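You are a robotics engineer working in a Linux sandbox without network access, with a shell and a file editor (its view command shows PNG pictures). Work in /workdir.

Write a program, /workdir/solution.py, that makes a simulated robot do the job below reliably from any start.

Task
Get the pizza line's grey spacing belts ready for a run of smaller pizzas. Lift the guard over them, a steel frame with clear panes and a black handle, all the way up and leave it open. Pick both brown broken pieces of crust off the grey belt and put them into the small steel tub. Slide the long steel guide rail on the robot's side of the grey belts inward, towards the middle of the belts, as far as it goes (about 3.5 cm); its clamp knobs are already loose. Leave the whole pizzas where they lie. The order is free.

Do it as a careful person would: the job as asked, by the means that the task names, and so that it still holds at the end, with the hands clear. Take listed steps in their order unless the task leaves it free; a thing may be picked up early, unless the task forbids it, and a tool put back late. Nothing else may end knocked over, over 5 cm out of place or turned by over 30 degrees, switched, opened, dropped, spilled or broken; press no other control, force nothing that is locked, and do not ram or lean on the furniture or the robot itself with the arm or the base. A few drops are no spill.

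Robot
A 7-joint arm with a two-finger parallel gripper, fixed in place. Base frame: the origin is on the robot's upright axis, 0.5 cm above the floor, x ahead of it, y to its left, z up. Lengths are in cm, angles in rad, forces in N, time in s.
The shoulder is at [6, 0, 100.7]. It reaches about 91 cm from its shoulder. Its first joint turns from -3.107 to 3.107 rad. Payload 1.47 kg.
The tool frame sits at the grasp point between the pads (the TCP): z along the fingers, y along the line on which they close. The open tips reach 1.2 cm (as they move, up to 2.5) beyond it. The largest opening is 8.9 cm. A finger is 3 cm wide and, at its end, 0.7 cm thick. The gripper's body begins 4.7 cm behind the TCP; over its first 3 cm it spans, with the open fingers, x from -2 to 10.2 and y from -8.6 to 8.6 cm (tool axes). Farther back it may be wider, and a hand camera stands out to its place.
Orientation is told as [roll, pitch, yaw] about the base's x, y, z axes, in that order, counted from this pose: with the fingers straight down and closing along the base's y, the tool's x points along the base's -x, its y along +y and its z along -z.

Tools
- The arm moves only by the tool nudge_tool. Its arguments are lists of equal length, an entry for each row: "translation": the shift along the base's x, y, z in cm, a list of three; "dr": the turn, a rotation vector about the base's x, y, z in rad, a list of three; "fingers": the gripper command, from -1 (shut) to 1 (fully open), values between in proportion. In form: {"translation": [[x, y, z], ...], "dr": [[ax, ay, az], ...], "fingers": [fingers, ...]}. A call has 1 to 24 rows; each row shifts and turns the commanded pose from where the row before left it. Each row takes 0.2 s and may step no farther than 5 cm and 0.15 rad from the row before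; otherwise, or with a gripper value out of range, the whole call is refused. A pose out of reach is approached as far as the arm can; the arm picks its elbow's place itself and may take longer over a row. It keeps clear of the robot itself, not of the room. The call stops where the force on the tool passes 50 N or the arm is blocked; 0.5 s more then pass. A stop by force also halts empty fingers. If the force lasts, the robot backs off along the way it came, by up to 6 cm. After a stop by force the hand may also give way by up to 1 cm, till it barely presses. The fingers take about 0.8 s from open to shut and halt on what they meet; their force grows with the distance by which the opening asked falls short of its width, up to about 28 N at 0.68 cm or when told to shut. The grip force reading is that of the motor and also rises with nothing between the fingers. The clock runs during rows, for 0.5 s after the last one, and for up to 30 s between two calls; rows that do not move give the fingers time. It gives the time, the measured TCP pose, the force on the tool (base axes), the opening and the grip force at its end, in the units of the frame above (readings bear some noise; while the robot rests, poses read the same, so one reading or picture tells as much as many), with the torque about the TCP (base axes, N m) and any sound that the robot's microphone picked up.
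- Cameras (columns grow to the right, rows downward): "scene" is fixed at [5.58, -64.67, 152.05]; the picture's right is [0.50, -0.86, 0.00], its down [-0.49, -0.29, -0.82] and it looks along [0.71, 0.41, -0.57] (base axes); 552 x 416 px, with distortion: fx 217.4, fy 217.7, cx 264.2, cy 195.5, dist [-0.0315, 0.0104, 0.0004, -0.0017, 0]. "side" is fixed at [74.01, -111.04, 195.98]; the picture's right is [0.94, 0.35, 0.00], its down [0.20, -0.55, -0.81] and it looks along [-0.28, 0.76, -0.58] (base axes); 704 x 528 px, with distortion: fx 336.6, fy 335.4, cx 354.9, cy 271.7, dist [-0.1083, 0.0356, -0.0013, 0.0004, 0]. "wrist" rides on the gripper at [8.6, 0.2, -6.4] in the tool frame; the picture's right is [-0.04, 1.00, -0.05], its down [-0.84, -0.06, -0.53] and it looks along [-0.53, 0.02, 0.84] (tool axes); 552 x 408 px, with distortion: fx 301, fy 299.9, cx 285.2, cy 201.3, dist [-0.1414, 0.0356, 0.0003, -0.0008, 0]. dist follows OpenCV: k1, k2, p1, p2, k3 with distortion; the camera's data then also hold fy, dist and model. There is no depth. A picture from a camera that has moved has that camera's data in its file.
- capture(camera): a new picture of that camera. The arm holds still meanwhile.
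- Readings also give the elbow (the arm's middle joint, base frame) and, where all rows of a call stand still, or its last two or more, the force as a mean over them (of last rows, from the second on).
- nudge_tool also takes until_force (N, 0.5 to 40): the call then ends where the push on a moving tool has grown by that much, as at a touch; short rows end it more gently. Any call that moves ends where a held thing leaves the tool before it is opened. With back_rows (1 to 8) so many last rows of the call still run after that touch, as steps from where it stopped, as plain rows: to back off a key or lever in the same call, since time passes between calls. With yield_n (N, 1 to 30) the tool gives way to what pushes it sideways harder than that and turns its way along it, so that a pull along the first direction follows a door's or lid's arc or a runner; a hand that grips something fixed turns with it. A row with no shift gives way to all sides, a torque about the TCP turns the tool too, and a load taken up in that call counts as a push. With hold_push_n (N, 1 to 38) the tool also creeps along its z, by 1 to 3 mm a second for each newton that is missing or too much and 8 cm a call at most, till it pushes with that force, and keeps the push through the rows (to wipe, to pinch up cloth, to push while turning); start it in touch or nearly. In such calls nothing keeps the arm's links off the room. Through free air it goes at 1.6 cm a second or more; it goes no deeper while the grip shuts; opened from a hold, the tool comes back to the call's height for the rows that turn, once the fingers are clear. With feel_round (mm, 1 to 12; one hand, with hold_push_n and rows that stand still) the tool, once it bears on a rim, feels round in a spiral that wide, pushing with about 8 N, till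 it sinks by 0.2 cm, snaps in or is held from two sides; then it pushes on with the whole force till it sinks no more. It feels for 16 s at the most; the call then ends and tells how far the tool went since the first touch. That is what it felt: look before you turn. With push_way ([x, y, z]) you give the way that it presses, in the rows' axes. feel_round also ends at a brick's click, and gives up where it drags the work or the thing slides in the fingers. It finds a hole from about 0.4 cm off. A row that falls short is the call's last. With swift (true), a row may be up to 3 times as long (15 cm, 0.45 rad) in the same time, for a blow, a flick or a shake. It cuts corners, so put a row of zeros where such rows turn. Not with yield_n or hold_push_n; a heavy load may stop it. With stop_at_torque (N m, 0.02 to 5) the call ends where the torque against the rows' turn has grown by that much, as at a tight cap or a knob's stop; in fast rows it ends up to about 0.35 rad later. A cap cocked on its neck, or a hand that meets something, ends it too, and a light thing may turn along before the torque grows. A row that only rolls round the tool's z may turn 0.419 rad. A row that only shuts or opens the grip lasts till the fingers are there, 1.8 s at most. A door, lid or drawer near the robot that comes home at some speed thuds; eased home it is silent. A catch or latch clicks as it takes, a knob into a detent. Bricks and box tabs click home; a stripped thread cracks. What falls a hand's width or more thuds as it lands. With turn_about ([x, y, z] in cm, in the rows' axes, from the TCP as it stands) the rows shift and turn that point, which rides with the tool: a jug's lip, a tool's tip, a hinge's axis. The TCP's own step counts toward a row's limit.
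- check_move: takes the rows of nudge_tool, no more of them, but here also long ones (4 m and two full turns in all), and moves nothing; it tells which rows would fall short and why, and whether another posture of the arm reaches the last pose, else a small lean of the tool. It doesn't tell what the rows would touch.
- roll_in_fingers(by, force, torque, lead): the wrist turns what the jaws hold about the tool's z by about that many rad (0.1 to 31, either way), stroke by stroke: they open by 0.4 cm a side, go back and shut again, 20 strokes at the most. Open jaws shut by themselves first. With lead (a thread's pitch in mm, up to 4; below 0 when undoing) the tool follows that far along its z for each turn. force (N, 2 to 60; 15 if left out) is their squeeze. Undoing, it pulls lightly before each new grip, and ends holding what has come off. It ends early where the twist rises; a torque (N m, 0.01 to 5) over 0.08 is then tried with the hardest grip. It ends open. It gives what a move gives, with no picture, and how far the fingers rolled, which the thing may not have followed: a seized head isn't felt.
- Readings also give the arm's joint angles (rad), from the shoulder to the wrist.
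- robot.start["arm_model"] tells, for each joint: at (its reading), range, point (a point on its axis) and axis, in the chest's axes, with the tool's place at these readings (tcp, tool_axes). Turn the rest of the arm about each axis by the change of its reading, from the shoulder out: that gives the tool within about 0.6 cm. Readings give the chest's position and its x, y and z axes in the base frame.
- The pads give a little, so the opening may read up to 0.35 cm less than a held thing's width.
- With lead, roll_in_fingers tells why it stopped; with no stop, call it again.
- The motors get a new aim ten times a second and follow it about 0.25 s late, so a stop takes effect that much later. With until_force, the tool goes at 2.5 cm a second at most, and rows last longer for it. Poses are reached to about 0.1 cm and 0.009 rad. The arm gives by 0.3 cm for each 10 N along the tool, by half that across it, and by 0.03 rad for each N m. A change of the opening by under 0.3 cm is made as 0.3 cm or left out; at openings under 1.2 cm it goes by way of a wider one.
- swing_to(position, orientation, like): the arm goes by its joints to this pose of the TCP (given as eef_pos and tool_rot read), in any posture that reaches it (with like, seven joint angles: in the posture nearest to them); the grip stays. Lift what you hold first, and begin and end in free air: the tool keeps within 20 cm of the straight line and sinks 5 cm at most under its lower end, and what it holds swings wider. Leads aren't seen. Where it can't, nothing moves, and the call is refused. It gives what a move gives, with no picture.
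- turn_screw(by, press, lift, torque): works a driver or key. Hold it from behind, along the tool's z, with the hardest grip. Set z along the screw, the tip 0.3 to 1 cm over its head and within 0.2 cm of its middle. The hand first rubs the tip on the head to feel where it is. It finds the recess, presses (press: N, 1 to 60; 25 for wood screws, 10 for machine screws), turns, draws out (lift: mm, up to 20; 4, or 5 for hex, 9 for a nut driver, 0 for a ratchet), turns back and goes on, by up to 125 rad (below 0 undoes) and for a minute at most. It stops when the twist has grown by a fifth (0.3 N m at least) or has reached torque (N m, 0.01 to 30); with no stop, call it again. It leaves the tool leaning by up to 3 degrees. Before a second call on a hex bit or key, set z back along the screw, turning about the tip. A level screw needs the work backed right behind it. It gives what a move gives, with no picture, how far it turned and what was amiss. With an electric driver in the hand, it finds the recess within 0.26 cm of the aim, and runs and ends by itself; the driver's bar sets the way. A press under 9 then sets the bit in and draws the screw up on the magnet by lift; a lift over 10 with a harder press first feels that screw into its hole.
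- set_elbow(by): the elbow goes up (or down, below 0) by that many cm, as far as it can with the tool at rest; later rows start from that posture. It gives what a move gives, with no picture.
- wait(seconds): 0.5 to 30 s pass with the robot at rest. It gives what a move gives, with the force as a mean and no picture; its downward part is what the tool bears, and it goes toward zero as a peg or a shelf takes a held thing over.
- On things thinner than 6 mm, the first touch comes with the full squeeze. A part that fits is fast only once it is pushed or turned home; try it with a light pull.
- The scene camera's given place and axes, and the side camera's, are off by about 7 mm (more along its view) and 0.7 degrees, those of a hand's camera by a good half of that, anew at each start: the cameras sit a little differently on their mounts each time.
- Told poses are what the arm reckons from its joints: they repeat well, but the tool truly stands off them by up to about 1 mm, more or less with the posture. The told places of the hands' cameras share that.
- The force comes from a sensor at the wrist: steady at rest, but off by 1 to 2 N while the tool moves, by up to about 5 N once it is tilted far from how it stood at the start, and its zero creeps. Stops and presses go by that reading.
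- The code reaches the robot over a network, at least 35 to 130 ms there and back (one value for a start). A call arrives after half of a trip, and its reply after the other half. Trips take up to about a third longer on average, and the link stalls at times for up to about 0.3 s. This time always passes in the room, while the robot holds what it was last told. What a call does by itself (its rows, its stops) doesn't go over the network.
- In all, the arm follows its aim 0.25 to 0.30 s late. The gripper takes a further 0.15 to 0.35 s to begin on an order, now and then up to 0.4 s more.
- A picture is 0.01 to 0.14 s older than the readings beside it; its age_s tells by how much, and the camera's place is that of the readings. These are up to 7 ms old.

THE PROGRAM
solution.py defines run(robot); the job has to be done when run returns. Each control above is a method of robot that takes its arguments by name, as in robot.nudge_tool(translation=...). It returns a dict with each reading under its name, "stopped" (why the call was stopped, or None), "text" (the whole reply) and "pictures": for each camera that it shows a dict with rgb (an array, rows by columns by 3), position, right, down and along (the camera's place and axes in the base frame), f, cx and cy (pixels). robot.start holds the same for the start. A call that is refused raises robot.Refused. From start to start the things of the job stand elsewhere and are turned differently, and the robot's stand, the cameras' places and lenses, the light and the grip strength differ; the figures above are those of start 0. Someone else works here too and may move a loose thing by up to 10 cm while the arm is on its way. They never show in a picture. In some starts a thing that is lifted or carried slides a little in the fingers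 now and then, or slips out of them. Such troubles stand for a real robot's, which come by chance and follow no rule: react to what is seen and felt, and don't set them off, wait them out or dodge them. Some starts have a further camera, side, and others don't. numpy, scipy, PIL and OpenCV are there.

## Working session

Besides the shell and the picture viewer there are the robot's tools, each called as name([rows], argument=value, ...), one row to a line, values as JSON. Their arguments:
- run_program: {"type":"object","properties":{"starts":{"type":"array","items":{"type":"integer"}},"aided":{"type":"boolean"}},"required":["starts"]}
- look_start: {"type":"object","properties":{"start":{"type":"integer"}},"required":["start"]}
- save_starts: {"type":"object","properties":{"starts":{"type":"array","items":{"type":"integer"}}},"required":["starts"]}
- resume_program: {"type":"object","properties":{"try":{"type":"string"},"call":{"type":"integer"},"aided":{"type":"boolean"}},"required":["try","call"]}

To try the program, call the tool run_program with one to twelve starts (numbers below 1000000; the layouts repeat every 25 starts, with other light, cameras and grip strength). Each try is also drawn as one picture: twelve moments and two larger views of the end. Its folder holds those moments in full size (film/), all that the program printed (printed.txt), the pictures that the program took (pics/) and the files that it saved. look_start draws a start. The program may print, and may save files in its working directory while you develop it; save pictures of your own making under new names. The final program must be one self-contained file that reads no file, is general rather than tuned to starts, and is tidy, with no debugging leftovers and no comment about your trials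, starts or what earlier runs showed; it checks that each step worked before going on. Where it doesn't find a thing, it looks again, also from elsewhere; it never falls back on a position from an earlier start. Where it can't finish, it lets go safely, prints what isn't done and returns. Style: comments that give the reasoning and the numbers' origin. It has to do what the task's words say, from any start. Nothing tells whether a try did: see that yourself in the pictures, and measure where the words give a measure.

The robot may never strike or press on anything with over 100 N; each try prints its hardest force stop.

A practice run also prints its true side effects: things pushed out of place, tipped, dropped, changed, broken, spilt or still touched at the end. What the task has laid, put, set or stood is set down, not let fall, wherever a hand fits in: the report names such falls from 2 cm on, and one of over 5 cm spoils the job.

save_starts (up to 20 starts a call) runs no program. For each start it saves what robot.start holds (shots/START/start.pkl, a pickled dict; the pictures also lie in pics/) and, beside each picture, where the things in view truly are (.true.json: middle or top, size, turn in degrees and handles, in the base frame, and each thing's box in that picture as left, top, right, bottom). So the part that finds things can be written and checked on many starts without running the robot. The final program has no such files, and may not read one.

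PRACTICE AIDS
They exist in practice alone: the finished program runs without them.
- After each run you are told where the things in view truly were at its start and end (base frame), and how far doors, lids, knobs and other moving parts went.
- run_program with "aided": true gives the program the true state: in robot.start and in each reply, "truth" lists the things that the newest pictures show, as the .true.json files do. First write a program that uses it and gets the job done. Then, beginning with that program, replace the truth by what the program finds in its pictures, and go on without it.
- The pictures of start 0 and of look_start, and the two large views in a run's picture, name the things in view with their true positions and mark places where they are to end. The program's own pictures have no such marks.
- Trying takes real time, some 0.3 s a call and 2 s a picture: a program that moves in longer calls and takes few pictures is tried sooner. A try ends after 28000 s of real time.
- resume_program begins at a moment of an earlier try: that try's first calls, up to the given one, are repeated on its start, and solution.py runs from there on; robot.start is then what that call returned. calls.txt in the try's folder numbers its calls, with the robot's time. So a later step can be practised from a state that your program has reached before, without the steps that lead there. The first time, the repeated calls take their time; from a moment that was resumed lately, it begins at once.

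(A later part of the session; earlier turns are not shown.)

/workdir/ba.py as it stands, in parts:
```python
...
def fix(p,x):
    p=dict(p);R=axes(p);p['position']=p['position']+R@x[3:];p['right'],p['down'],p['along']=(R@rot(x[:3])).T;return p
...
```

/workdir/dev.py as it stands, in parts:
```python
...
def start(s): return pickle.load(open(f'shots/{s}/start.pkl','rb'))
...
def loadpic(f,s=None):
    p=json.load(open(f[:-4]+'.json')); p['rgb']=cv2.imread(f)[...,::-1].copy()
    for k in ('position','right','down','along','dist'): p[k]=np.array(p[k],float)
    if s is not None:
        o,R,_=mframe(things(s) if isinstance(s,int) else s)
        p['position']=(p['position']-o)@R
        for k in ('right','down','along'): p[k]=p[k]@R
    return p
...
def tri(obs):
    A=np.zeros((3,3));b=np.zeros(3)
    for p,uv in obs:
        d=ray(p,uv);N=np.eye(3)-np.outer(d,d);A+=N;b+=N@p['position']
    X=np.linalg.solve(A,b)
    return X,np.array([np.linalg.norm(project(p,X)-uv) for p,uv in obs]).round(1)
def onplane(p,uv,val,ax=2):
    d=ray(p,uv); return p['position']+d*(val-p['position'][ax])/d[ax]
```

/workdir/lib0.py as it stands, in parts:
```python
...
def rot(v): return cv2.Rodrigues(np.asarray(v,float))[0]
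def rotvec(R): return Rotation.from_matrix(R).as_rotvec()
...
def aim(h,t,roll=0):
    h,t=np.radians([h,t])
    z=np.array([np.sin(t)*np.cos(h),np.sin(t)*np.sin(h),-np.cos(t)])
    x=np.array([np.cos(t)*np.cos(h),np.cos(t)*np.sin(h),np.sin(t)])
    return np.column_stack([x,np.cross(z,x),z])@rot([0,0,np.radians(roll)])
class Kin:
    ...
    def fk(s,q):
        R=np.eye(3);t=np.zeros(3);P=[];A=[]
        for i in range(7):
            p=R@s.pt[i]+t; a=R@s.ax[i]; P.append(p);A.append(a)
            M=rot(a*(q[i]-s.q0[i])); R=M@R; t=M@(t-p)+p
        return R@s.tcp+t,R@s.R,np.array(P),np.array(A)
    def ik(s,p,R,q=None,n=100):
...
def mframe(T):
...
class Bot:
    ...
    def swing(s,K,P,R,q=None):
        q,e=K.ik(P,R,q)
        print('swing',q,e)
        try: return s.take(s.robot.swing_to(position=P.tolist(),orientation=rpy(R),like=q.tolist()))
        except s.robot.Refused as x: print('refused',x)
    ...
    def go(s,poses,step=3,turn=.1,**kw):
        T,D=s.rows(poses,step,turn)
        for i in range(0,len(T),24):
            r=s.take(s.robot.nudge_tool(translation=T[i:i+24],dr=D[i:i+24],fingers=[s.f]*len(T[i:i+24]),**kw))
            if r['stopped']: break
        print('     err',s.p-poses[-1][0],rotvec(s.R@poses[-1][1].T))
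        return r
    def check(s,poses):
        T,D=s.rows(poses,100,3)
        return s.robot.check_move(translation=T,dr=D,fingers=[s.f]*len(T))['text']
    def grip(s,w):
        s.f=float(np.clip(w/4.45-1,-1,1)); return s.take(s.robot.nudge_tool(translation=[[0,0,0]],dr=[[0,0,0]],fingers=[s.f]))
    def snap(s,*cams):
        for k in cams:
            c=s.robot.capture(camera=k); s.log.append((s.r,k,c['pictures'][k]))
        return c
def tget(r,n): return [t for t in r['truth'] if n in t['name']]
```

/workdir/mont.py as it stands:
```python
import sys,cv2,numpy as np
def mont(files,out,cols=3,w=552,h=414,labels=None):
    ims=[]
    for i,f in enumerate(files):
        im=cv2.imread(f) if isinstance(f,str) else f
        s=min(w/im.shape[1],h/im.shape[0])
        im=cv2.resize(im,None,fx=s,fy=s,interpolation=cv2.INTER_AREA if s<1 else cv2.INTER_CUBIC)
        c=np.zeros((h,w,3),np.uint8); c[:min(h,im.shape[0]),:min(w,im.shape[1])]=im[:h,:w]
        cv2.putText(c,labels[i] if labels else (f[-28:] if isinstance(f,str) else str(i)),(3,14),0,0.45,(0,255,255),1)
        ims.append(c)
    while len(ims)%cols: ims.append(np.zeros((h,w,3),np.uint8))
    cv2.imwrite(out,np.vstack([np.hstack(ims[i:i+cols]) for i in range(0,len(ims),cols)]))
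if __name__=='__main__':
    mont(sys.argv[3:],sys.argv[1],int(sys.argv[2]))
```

View /workdir/tmp/a.png

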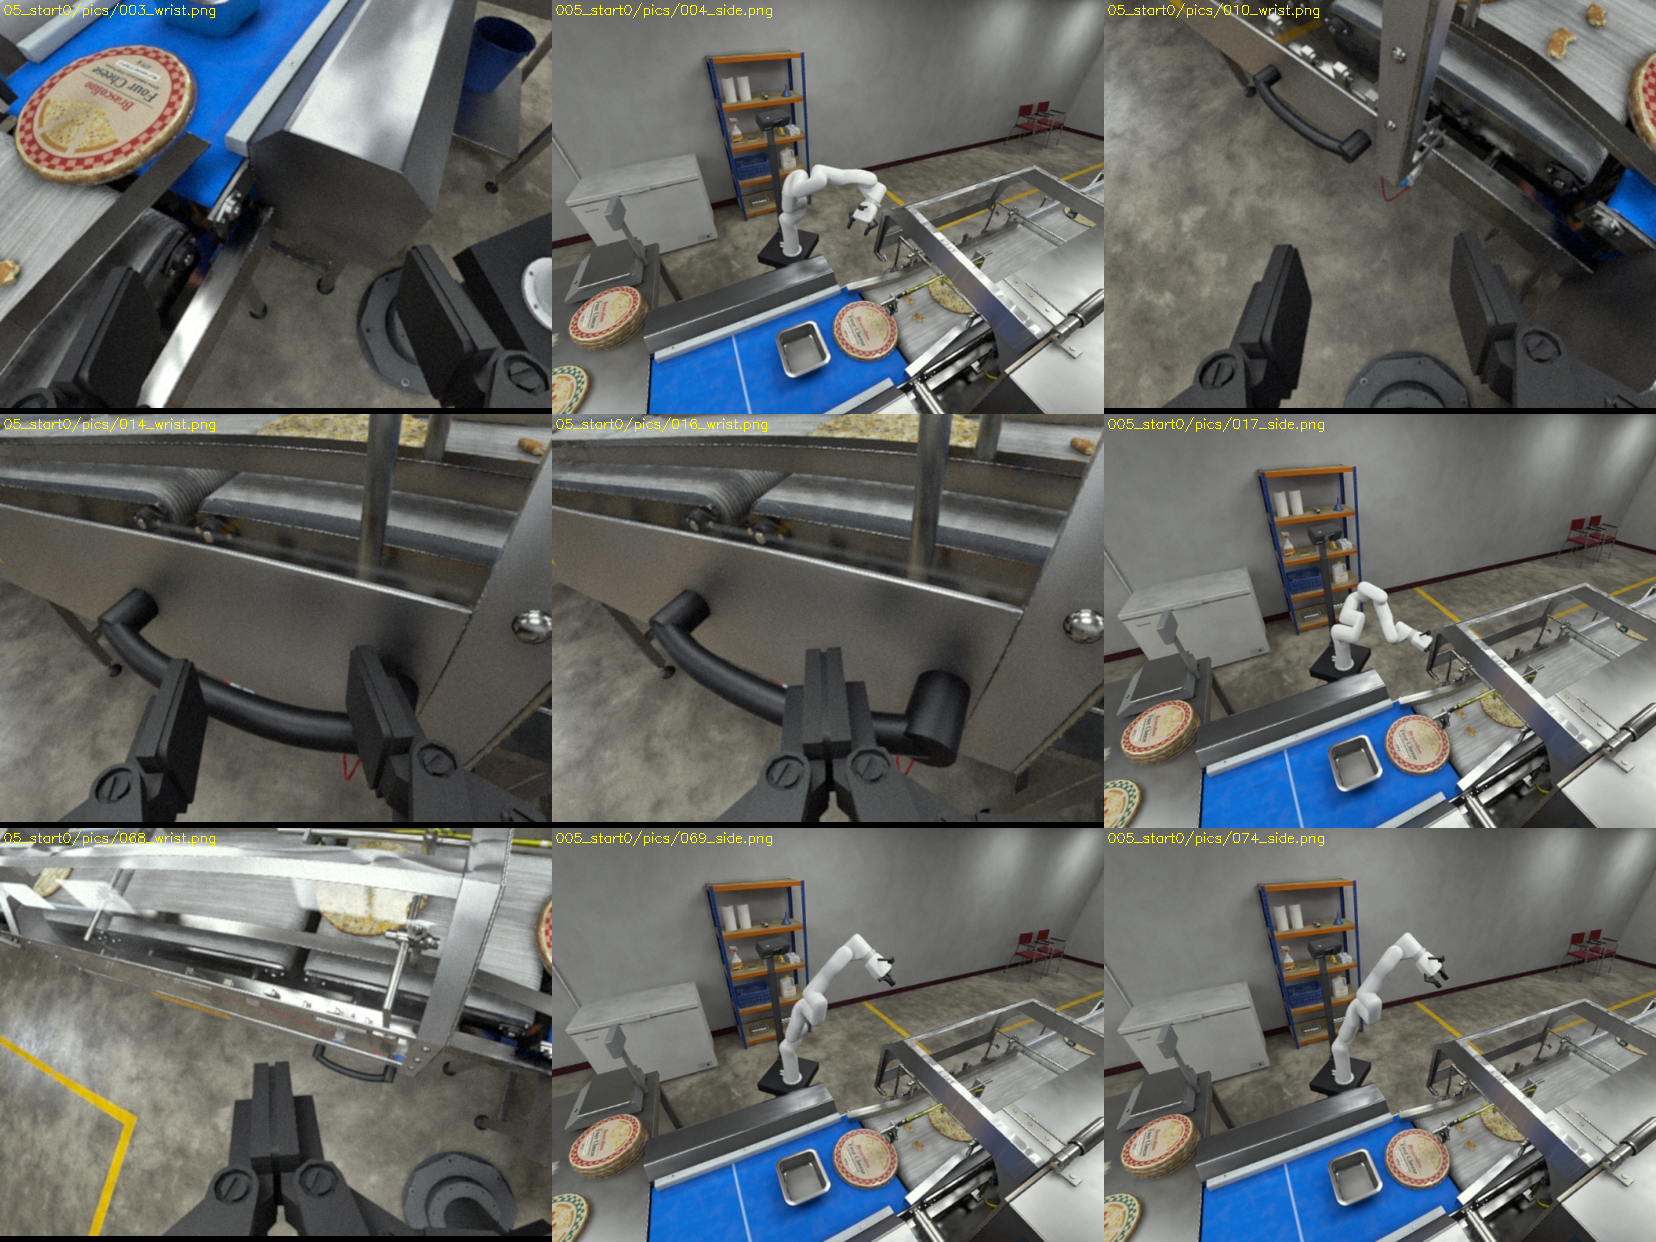

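```bash
cd /workdir; cat > t5.py <<'E'
from dev import *
p=loadpic('runs/005_start0/pics/003_wrist.png',0)
for uv in ((281,129),(399,173),(431,211),(375,267),(277,229),(250,150),(226,135),(245,143),(226,150),(243,157),(209,145),(196,133)): print(uv,onplane(p,uv,-37.6,1))
q=loadpic('runs/003_start12/pics/000_wrist.png',12)
print(tri([(p,(226,135)),(q,(58,147))]))
print(tri([(p,(281,129)),(q,(54,115))]))
print(tri([(p,(399,173)),(q,(100,22))]))
print(tri([(p,(209,145)),(loadpic('runs/003_start12/pics/003_wrist.png',12),(246,309))]))
E
python3 t5.py
cat > ex3.py <<'E'
def run(robot):
    st=robot.start; K=Kin(st); o,M,yaw=mframe(st['truth']); B=Bot(robot)
    piv=np.array([61.35,0,36.5])
    g0=np.array([-22.7,3.0,-4.25])
    def at(a,back=0):
        Q=rot([0,np.radians(a),0]); rel=np.interp(a,[0,45],[-15,45])
        R=Q@rot([0,-np.radians(rel),0])@aim(25,90,90)
        return o+M@(piv+Q@(g0-piv)-R[:,2]*back),M@R
    a0=tget(st,'guard')[0]['now']
    B.swing(K,o+M@[-40,-8,15],at(a0)[1])
    B.grip(4.5); B.go([at(a0,8)],until_force=10); B.snap('wrist')
    print(B.check([at(a) for a in np.linspace(a0,53,20)]))
    B.go([at(a0,0.5)],step=1.5,until_force=10); B.snap('wrist')
    B.grip(2.8); B.snap('wrist','side')
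    cur=a0
    for a in (a0+1,a0+2,15,14,25,24,35,34,42,41,46,45):
        B.f=-.37 if a>cur else 0.5
        r=B.go([at(x,.5) for x in np.linspace(cur,a,int(abs(a-cur)/1.5)+2)[1:]],step=3); cur=a
        print(a,tget(r,'guard')[0]['now'],'F',np.array(r['wrist_force'])@M,r['wrist_torque'])
        if B.f>0: r=robot.wait(seconds=3); print(tget(r,'guard')[0]['now'],r['wrist_force'])
        if r['stopped']: print(r['text']); break
    B.snap('wrist','side','scene')
    r=B.go([(B.p-B.R[:,2]*8,B.R)]); B.snap('wrist','side')
    r=robot.wait(seconds=10); print(tget(r,'guard')[0]['now'])
    for p,h,t in [((-40,-15,50),40,140),((-25,-28,50),80,140),((-15,-25,20),60,90)]:
        if B.swing(K,o+M@p,M@aim(h,t)): B.snap('wrist')
    pickle.dump((o,M,B.log),open('log.pkl','wb'))
E
cat lib0.py ex3.py > solution.py
```

```text
(281, 129) [-12.88 -37.6    8.75]
(399, 173) [-25.51 -37.6    8.92]
(431, 211) [-30.43 -37.6    4.99]
(375, 267) [-30.14 -37.6  -17.3 ]
(277, 229) [-11.26 -37.6  -20.23]
(250, 150) [ -8.38 -37.6    2.6 ]
(226, 135) [ -5.08 -37.6    3.83]
(245, 143) [ -7.81 -37.6    3.7 ]
(226, 150) [ -4.33 -37.6    0.34]
(243, 157) [ -7.01 -37.6    0.31]
(209, 145) [ -1.41 -37.6   -0.14]
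(196, 133) [  0.27 -37.6    1.6 ]
(array([ -5.42, -37.73,   2.48]), array([8.4, 9.5]))
(array([-12.53, -38.61,   6.99]), array([3.7, 4.4]))
(array([-24.92, -38.4 ,   9.18]), array([10.4, 13.7]))
(array([ -4.94, -34.71,   5.02]), array([1.2, 1.1]))
```

run_program(starts=[0], aided=true)

```text
start 0: the program ran to its end; ended at 75 s after 38 calls; force stops 0; side effects: none; picture: runs/006_start0/film.png
truly, at the start (base frame, cm): guard lid middle [118.7, 14.4, 120.4], turned to 6.3 degrees (shut 0.0, open 52.0); piece of crust middle [81.9, -25.8, 90.1]; scrap tub middle [46.6, -68.0, 93.5], turned -46.0 degrees; piece of crust middle [88.5, -34.7, 90.1]; aisle side guide rail middle [103.6, 13.4, 96.3], slid to 0.0 (shut 0.0, open 3.5)
truly, at the end (base frame, cm): guard lid middle [120.5, 12.7, 142.8], turned to 32.0 degrees (shut 0.0, open 52.0); piece of crust middle [81.9, -25.8, 90.1]; scrap tub middle [46.6, -68.0, 93.5], turned -46.0 degrees; piece of crust middle [88.5, -34.7, 90.1]; aisle side guide rail middle [103.6, 13.4, 96.3], slid to 0.0 (shut 0.0, open 3.5); aisle side entry clamp knob middle [81.2, -9.2, 106.3], turned to 180.0 degrees (shut 0.0, open 180.0); wrapped pizza middle [67.1, -48.0, 90.6], turned -50.0 degrees; first air knob middle [66.4, 0.3, 72.0], turned to 180.0 degrees (shut 0.0, open 270.0)
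truly, parts that move: guard lid turns from 0 (shut) to 52 (open) degrees: 6.3 at the start, 6.3 to 32 on the way, 32 at the end; aisle side guide rail slides from 0 (shut) to 35 (open) mm: 0 at the start, 0 to 0 on the way, 0 at the end; first air knob turns from 0 (shut) to 270 (open) degrees: 180 at the start, 180 to 180 on the way, 180 at the end; second air knob turns from 0 (shut) to 270 (open) degrees: 180 at the start, 180 to 180 on the way, 180 at the end; aisle side entry clamp knob turns from 0 (shut) to 180 (open) degrees: 180 at the start, 180 to 180 on the way, 180 at the end
-1.3 ] [0.03, -0.05, -0.06]
   t 35.8 pos [ 59.31  15.03 123.02] F [0.  0.2 0. ] w 6.70 g 0.0 q [ 1.69 -0.53 -0.89  2.16 -1.93  1.28 -2.9 ] stop None []
     err [0.06 0.01 0.01] [-0.  0.  0.]
24 24.6 F [-0.14  0.14  0.  ] [0.01, -0.03, -0.05]
24.6 [0.1, 0.3, 0.1]
   t 41.5 pos [ 59.55  14.89 134.07] F [0.3 0.1 0.2] w 2.81 g 0.0 q [ 0.6  -0.27 -0.07  1.91 -1.57  0.87 -3.06] stop None []
     err [-0.51  0.66 -6.79] [ 0.02  0.   -0.  ]
35 30.5 F [0.15 0.28 0.2 ] [0.03, -0.03, -0.04]
   t 42.8 pos [ 59.57  14.72 134.73] F [ 0.2  0.2 -0.2] w 6.70 g 0.0 q [ 0.6  -0.27 -0.07  1.9  -1.57  0.86 -3.06] stop None []
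     err [-0.32  0.32 -4.52] [ 0.02 -0.01 -0.  ]
34 30.8 F [ 0.01  0.28 -0.2 ] [0.0, -0.07, -0.06]
30.8 [0.1, 0.1, -0.2]
   t 47.9 pos [ 59.66  14.87 135.04] F [ 0.5  1.3 -2.6] w 2.84 g 1.3 q [ 0.6  -0.27 -0.07  1.89 -1.58  0.86 -3.05] stop None []
     err [ -2.2    2.37 -16.93] [ 0.05  0.01 -0.  ]
42 31.1 F [-0.54  1.28 -2.6 ] [0.06, -0.07, -0.06]
   t 49.2 pos [ 59.76  14.59 135.79] F [0.3 0.1 0.2] w 6.62 g 0.1 q [ 0.54 -0.26 -0.03  1.87 -1.57  0.84 -3.06] stop None []
     err [ -1.78   1.78 -14.61] [ 0.05 -0.   -0.  ]
41 31.3 F [0.15 0.28 0.2 ] [0.02, -0.03, -0.05]
31.3 [0.3, 0.0, 0.1]
   t 54.2 pos [ 59.84  14.45 136.57] F [ 0.3 -0.1 -0.2] w 2.84 g 0.1 q [ 0.54 -0.26 -0.03  1.86 -1.58  0.84 -3.06] stop None []
     err [ -3.48   3.35 -21.59] [ 0.05 -0.01 -0.  ]
46 32.0 F [ 0.29  0.14 -0.2 ] [0.01, -0.07, -0.02]
   t 55.6 pos [ 60.08  14.37 137.31] F [ 0.2 -0.1  0.1] w 6.62 g 0.0 q [ 0.45 -0.26  0.03  1.84 -1.57  0.82 -3.06] stop None []
     err [ -2.85   2.89 -19.31] [ 0.06 -0.01 -0.  ]
45 32.0 F [0.21 0.07 0.1 ] [0.0, -0.03, -0.02]
32.0 [0.2, -0.1, 0.0]
   t 60.9 pos [ 54.73  16.25 137.12] F [ 0.2 -0.1  0.1] w 6.62 g 0.2 q [ 0.64 -0.37 -0.    1.96 -1.58  0.97 -3.06] stop None []
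     err [ 2.21 -0.72 -0.24] [ 0.   -0.01 -0.  ]
32.0
swing [-0.82 -0.67  0.86  2.59  0.37 -1.38  0.26] 0.0001922292734058707
refused it found no way there; nothing moved
swing [ 1.57 -1.99 -0.68  2.52  0.26 -0.23 -1.58] 0.00023803741798658756
refused it found no way there; nothing moved
swing [ 0.95 -1.43 -1.21  2.64  0.59 -0.2  -1.78] 1.8237884268487066e-05
solution.py:107: UserWarning: Gimbal lock detected. Setting third angle to zero since it is not possible to uniquely determine all angles.
  if B.swing(K,o+M@p,M@aim(h,t)): B.snap('wrist')
   t 75.2 pos [ 52.62 -17.11 109.46] F [ 0.2  0.  -0.1] w 6.62 g 0.0 q [ 0.94 -1.41 -1.25  2.66  0.4  -0.2  -1.61] stop None []
```

```bash
cd /workdir; head -26 runs/006_start0/printed.txt | grep -v err | cut -c1-200; python3 mont.py tmp/a.png 3 $(ls runs/006_start0/pics/*.png | sed -n '4,5p;7,9p;13p')
```

```text
swing [-0.63 -1.28  1.42  2.87  0.69 -0.04  2.31] 0.0001831066443393845
refused it found no way there; nothing moved
   t 1.8 pos [ 32.45  -3.15 123.01] F [0. 0. 0.] w 4.54 g 0.0 q [ 1.46 -0.92 -0.56  1.69 -0.57  2.21 -2.41] stop None []
   t 18.3 pos [56.27 13.56 96.4 ] F [ 0.5 -0.3 -0.9] w 4.54 g 0.1 q [ 2.1  -0.31 -1.5   2.53 -2.13  1.26 -2.19] stop None []
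would fall short: row 11, 12, 13, 14, 15, 16, 17, 18, 19, 20 (row 11: joint 7 at its end (1 is at the shoulder); short by 1.7 cm and 0.0 rad; no clear posture reaches the last pose from here)
   t 22.1 pos [63.05 11.36 94.76] F [ 0.1 -0.4 -0.2] w 4.54 g 0.2 q [ 2.35 -0.48 -1.87  2.36 -2.32  1.24 -2.25] stop None []
   t 23.5 pos [63.04 11.36 94.77] F [ 0.1 -0.3 -0.1] w 2.81 g 0.0 q [ 2.35 -0.48 -1.87  2.36 -2.32  1.24 -2.25] stop None []
   t 24.6 pos [62.67 11.71 96.16] F [-0.4  0.4 -5. ] w 2.92 g 2.6 q [ 2.31 -0.44 -1.82  2.36 -2.27  1.22 -2.27] stop None []
7.3 6.6 F [-0.57  0.01 -5.  ] [0.01, 0.05, 0.06]
   t 25.5 pos [62.35 12.14 98.08] F [-1.3  2.1 -3.5] w 2.88 g 2.6 q [ 2.25 -0.38 -1.75  2.37 -2.23  1.19 -2.28] stop None []
8.3 7.9 F [-2.39  0.61 -3.5 ] [0.01, 0.02, 0.02]
   t 27.1 pos [ 60.4   13.78 108.61] F [-0.8  1.9 -3.1] w 2.88 g 1.9 q [ 1.77 -0.39 -1.16  2.34 -2.05  1.18 -2.52] stop None []
15 14.6 F [-1.89  0.81 -3.1 ] [0.09, -0.07, -0.01]
   t 28.6 pos [ 60.7   13.58 106.84] F [ 0.3 -0.3 -0.1] w 6.70 g 0.0 q [ 1.8  -0.33 -1.22  2.35 -2.07  1.15 -2.45] stop None []
14 14.6 F [ 0.42 -0.01 -0.1 ] [0.02, -0.05, 0.01]
14.6 [0.2, -0.2, -0.1]
   t 34.4 pos [ 59.2   15.05 124.56] F [-0.3  0.3 -1.3] w 2.81 g 0.8 q [ 1.68 -0.53 -0.87  2.13 -1.91  1.27 -2.94] stop None []
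25 24.6 F [-0.42  0.01 -1.3 ] [0.03, -0.05, -0.06]
   t 35.8 pos [ 59.31  15.03 123.02] F [0.  0.2 0. ] w 6.70 g 0.0 q [ 1.69 -0.53 -0.89  2.16 -1.93  1.28 -2.9 ] stop None []
```

View /workdir/tmp/a.png

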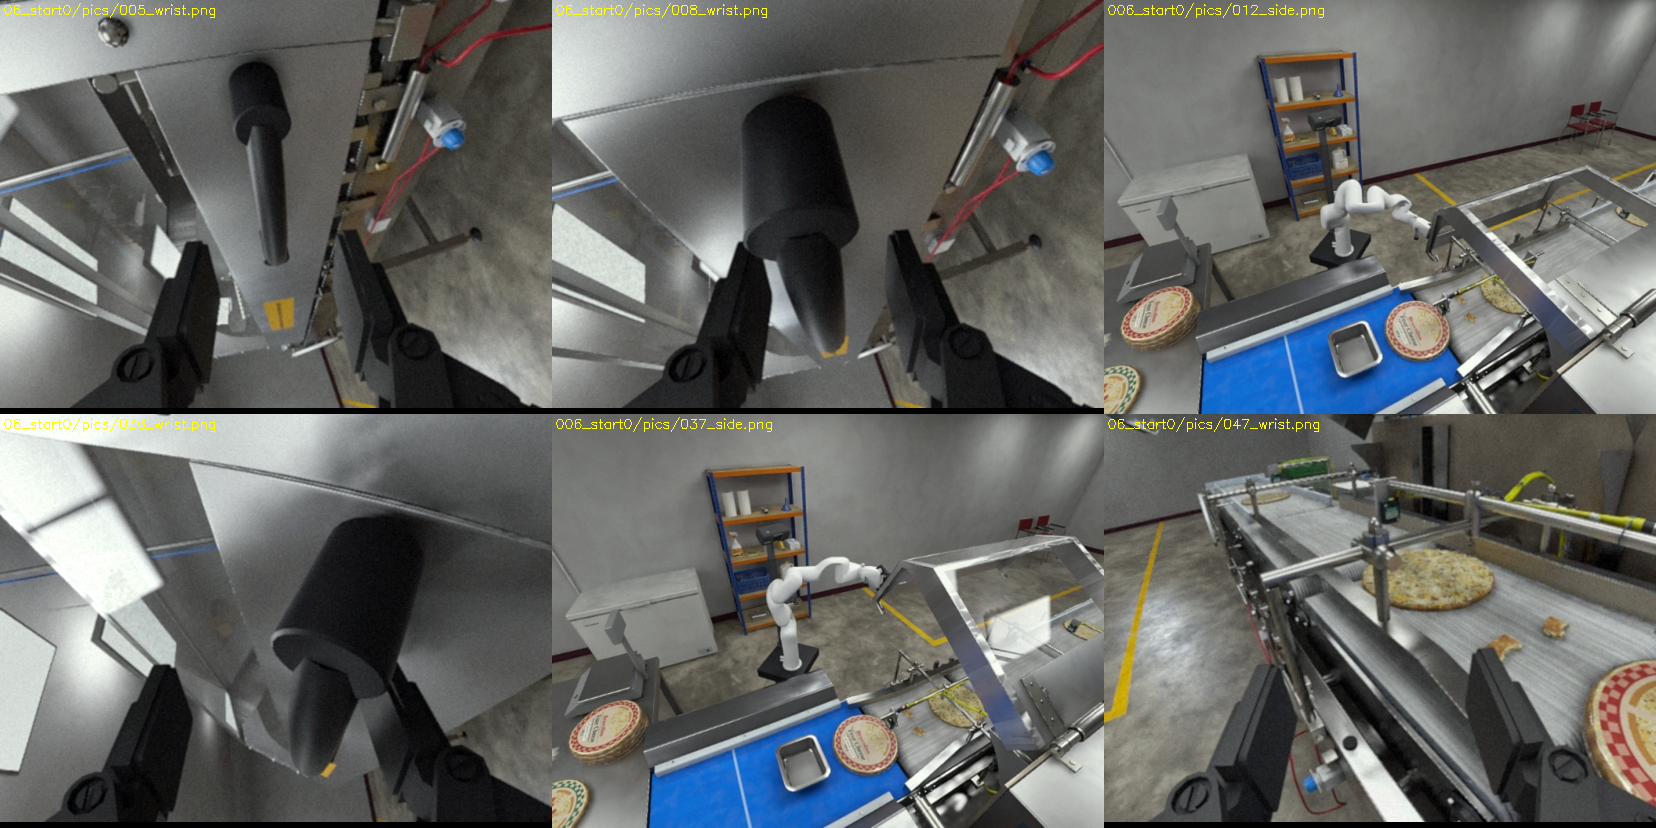

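```bash
cd /workdir; head -c 900 runs/006_start0/calls.txt; cat > t6.py <<'E'
from dev import *
from lib0 import *
import re
K=Kin(start(0))
for run in ('005_start0','006_start0'):
    L=[l for l in open(f'runs/{run}/printed.txt') if ' q [' in l]
    Q=[np.array(re.search(r' q \[([^\]]*)\]',l).group(1).split(),float) for l in L]
    for a,b in list(zip(Q,Q[1:]))[:14]:
        if abs(a-b).max()<.1: continue
        p0,R0,_,_=K.fk(a);p1,R1,_,_=K.fk(b);q=a.copy();w=rotvec(R1@R0.T)
        for f in np.linspace(0,1,40)[1:]: q,e=K.ik(p0+(p1-p0)*f,rot(w*f)@R0,q)
        print(a,b,'pred-real',q-b)
E
python3 t6.py
```

```text
1 1.8 s nudge_tool
2 18.3 s nudge_tool
3 18.4 s capture
4 18.5 s check_move
5 22.1 s nudge_tool
6 22.2 s capture
7 23.5 s nudge_tool
8 23.6 s capture
9 23.8 s capture
10 24.6 s nudge_tool
11 25.5 s nudge_tool
12 27.1 s nudge_tool
13 28.6 s nudge_tool
14 32.2 s wait
15 34.4 s nudge_tool
16 35.8 s nudge_tool
17 39.4 s wait
18 41.5 s nudge_tool
19 42.8 s nudge_tool
20 46.5 s wait
21 47.9 s nudge_tool
22 49.2 s nudge_tool
23 52.9 s wait
24 54.2 s nudge_tool
25 55.6 s nudge_tool
26 59.3 s wait
27 59.4 s capture
28 59.5 s capture
29 59.7 s capture
30 60.9 s nudge_tool
31 61.0 s capture
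32 61.2 s capture
33 71.8 s wait
34 75.2 s swing_to
35 75.4 s capture
[-0.36  0.2   0.7   1.68 -0.99  1.94  2.13] [ 0.07 -0.89  0.04  2.64 -0.07  0.53  0.14] pred-real [ 0.32 -0.02 -0.26 -0.02 -0.45  0.07  0.33]
[ 0.07 -0.89  0.04  2.64 -0.07  0.53  0.14] [-1.57 -0.99  1.87  2.49  0.31 -0.61  0.9 ] pred-real [ 0.   -0.   -0.    0.   -0.01  0.    0.01]
[-1.47 -0.89  1.76  2.52  0.27 -0.52  0.84] [-1.04 -0.7   1.29  2.46  0.23 -0.12  0.67] pred-real [ 0.    0.   -0.    0.   -0.01 -0.    0.01]
[-1.04 -0.7   1.29  2.46  0.23 -0.12  0.67] [-0.92 -0.68  1.15  2.39  0.23  0.04  0.61] pred-real [ 0.    0.   -0.    0.   -0.01 -0.    0.01]
[-0.92 -0.68  1.15  2.39  0.23  0.04  0.61] [-0.72 -0.56  0.86  2.05  0.1   0.49  0.62] pred-real [-0.08 -0.05  0.05 -0.    0.13  0.01 -0.09]
[-0.72 -0.56  0.86  2.05  0.1   0.49  0.62] [-1.27 -0.79  1.51  2.52  0.12 -0.34  0.88] pred-real [-0.   -0.   -0.    0.   -0.02  0.    0.02]
[-1.27 -0.79  1.51  2.52  0.12 -0.34  0.88] [-0.72 -0.45  0.82  1.77  0.07  0.74  0.62] pred-real [-0.03 -0.02  0.02 -0.    0.04  0.   -0.02]
[-0.72 -0.45  0.82  1.77  0.07  0.74  0.62] [-0.87 -0.11  1.11  1.2  -0.19  1.15  0.74] pred-real [-0.02 -0.    0.01  0.    0.01 -0.   -0.  ]
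[-0.87 -0.11  1.11  1.2  -0.19  1.15  0.74] [-1.58 -1.1   1.83  2.49  0.21 -0.61  1.06] pred-real [ 0.   -0.01 -0.01  0.   -0.02  0.    0.02]
[-1.58 -1.1   1.83  2.49  0.21 -0.61  1.06] [-0.72 -0.58  0.88  2.16  0.08  0.37  0.65] pred-real [ 0.01  0.01 -0.01  0.   -0.02 -0.    0.01]
[ 1.46 -0.92 -0.56  1.69 -0.57  2.21 -2.41] [ 2.1  -0.31 -1.5   2.53 -2.13  1.26 -2.19] pred-real [-0.    0.01  0.   -0.    0.   -0.01  0.  ]
[ 2.1  -0.31 -1.5   2.53 -2.13  1.26 -2.19] [ 2.35 -0.48 -1.87  2.36 -2.32  1.24 -2.25] pred-real [-0.01 -0.01  0.01  0.   -0.    0.01 -0.  ]
[ 2.25 -0.38 -1.75  2.37 -2.23  1.19 -2.28] [ 1.77 -0.39 -1.16  2.34 -2.05  1.18 -2.52] pred-real [ 0.01 -0.01 -0.01  0.   -0.01  0.01 -0.01]
[ 1.8  -0.33 -1.22  2.35 -2.07  1.15 -2.45] [ 1.68 -0.53 -0.87  2.13 -1.91  1.27 -2.94] pred-real [ 0. -0. -0.  0. -0.  0. -0.]
[ 1.69 -0.53 -0.89  2.16 -1.93  1.28 -2.9 ] [ 0.6  -0.27 -0.07  1.91 -1.57  0.87 -3.06] pred-real [ 0.45 -0.03 -0.35  0.   -0.09  0.12  0.03]
```

```bash
cd /workdir; cat > t7.py <<'E'
from dev import *
from lib0 import *
from ba import fix
k=704/552
for s,h,f,h2,f2 in ((6,(135,76),(198,238),(112,190),(175,316)),(9,(153,42),(200,200),(133,148),(170,285)),(4,(50,72),(128,345),(148,146),(172,280)),(19,(235,75),None,(145,163),None)):
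    a=loadpic(f'shots/{s}/pics/000_scene.png');b=loadpic(f'shots/{s}/pics/000_side.png')
    print(s,'head',*tri([(a,h),(b,np.array(h2)*k)]), 'foot',f and tri([(a,f),(b,np.array(f2)*k)]))
for run,s in (('005_start0',0),('006_start0',0),('004_start13',13)):
    K=Kin(start(s));o,M,log=pickle.load(open(f'runs/{run}/log.pkl','rb'))
    print([ (K.fk(r['joint angles'])[0]-r['eef_pos']).round(2).tolist() for r,_,_ in log[::3]])
P=K.fk(K.q0)[2];print(np.linalg.norm(P[3]-P[1]),np.linalg.norm(P[4]-P[3]),(P[4]-K.tcp)@K.R)
P={n:fix(loadpic('runs/003_start12/pics/%03d_wrist.png'%n,12),np.load('tmp/x12.npy')) for n in (0,3,5,8,10,13,16,18,21,23,27,29,31)}
for uv in ((868,803),(862,840),(760,793),(755,829),(600,780),(600,808),(400,768),(400,792),(290,765),(290,788),(100,757),(100,780)):
    print(uv,onplane(P[18],(np.array(uv)-[0,694])/1.7,18.9,0))
for uv in ((322,79),(334,80),(334,98),(308,80),(300,92),(294,130),(309,130),(297,160),(311,175),(311,199),(350,175),(350,198)):
    print(uv,onplane(P[23],uv,-4.25))
for uv in ((275,142),(275,161),(230,140),(230,158),(325,141),(325,160)): print(uv,onplane(P[27],uv,-22.9,0))
for uv in ((10,177),(200,178),(398,183),(200,70)): print(uv,onplane(P[27],uv,-19,0))
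for uv in ((54,213),(124,251),(127,268),(60,228)): print('sticker',uv,onplane(P[31],uv,-19,0))
q=loadpic('runs/006_start0/pics/047_wrist.png',0)
print('upright top',tri([(q,(165,166)),(P[31],(302,220)),(P[29],(326,10))]))
print('upright foot',tri([(q,(205,305)),(P[10],(97/1.7,428/1.7))]))
E
python3 t7.py
```

```text
6 head [ -7.32  15.99 155.15] [1.3 1.3] foot (array([-10.8 ,  16.48,  76.34]), array([1.2, 1.7]))
9 head [ -6.82  14.62 154.96] [0.1 0.1] foot (array([-6.86,  1.97, 92.28]), array([5.8, 8.2]))
4 head [ -7.25  17.38 154.68] [3.  1.4] foot (array([-11.18,  17.37,  70.24]), array([1.8, 1.4]))
19 head [ -7.21  16.35 154.65] [0.8 1.1] foot None
[[0.01, -0.02, 0.02], [0.01, 0.06, 0.01], [0.03, -0.03, -0.02], [0.0, -0.05, 0.0]]
[[-0.03, -0.05, -0.02], [-0.01, 0.04, -0.05], [-0.02, -0.08, 0.02], [0.0, -0.08, -0.02]]
[[-0.08, 0.01, -0.01], [0.0, 0.01, -0.02], [-0.01, -0.0, 0.06]]
29.761547338806164 35.11924543608532 [  5.59  -5.16 -24.68]
(868, 803) [ 18.9  -33.07  18.71]
(862, 840) [ 18.9  -33.36  16.9 ]
(760, 793) [ 18.9  -27.67  18.55]
(755, 829) [ 18.9  -27.86  16.77]
(600, 780) [ 18.9  -19.39  18.41]
(600, 808) [ 18.9  -19.57  17.  ]
(400, 768) [18.9  -7.98 18.33]
(400, 792) [18.9  -7.94 17.02]
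(290, 765) [18.9  -0.82 18.24]
(290, 788) [18.9  -0.65 16.91]
(100, 757) [18.9  13.95 18.53]
(100, 780) [18.9  14.44 17.06]
(322, 79) [-20.2   15.86  -4.25]
(334, 80) [-18.79  15.78  -4.25]
(334, 98) [-19.17  11.96  -4.25]
(308, 80) [-21.87  15.48  -4.25]
(300, 92) [-22.88  12.84  -4.25]
(294, 130) [-23.67   6.04  -4.25]
(309, 130) [-22.21   6.14  -4.25]
(297, 160) [-23.48   1.8   -4.25]
(311, 175) [-22.32  -0.01  -4.25]
(311, 199) [-22.46  -2.72  -4.25]
(350, 175) [-18.91   0.15  -4.25]
(350, 198) [-19.24  -2.49  -4.25]
(275, 142) [-22.9    6.5   -3.51]
(275, 161) [-22.9    6.46  -5.35]
(230, 140) [-22.9   10.17  -3.46]
(230, 158) [-22.9   10.28  -5.18]
(325, 141) [-22.9    2.42  -3.25]
(325, 160) [-22.9    2.2   -5.07]
(10, 177) [-19.    35.26 -10.56]
(200, 178) [-19.    14.19 -10.19]
(398, 183) [-19.    -6.64 -10.04]
(200, 70) [-19.    12.87   0.82]
sticker (54, 213) [-19.    63.02  -1.61]
sticker (124, 251) [-19.    37.78  -1.91]
sticker (127, 268) [-19.    38.52  -6.68]
sticker (60, 228) [-19.    62.89  -5.78]
upright top (array([-13.57,   2.47,  14.82]), array([0.4, 0.7, 0.8]))
upright foot (array([-13.4 ,   4.25, -10.53]), array([3.7, 3.7]))
```

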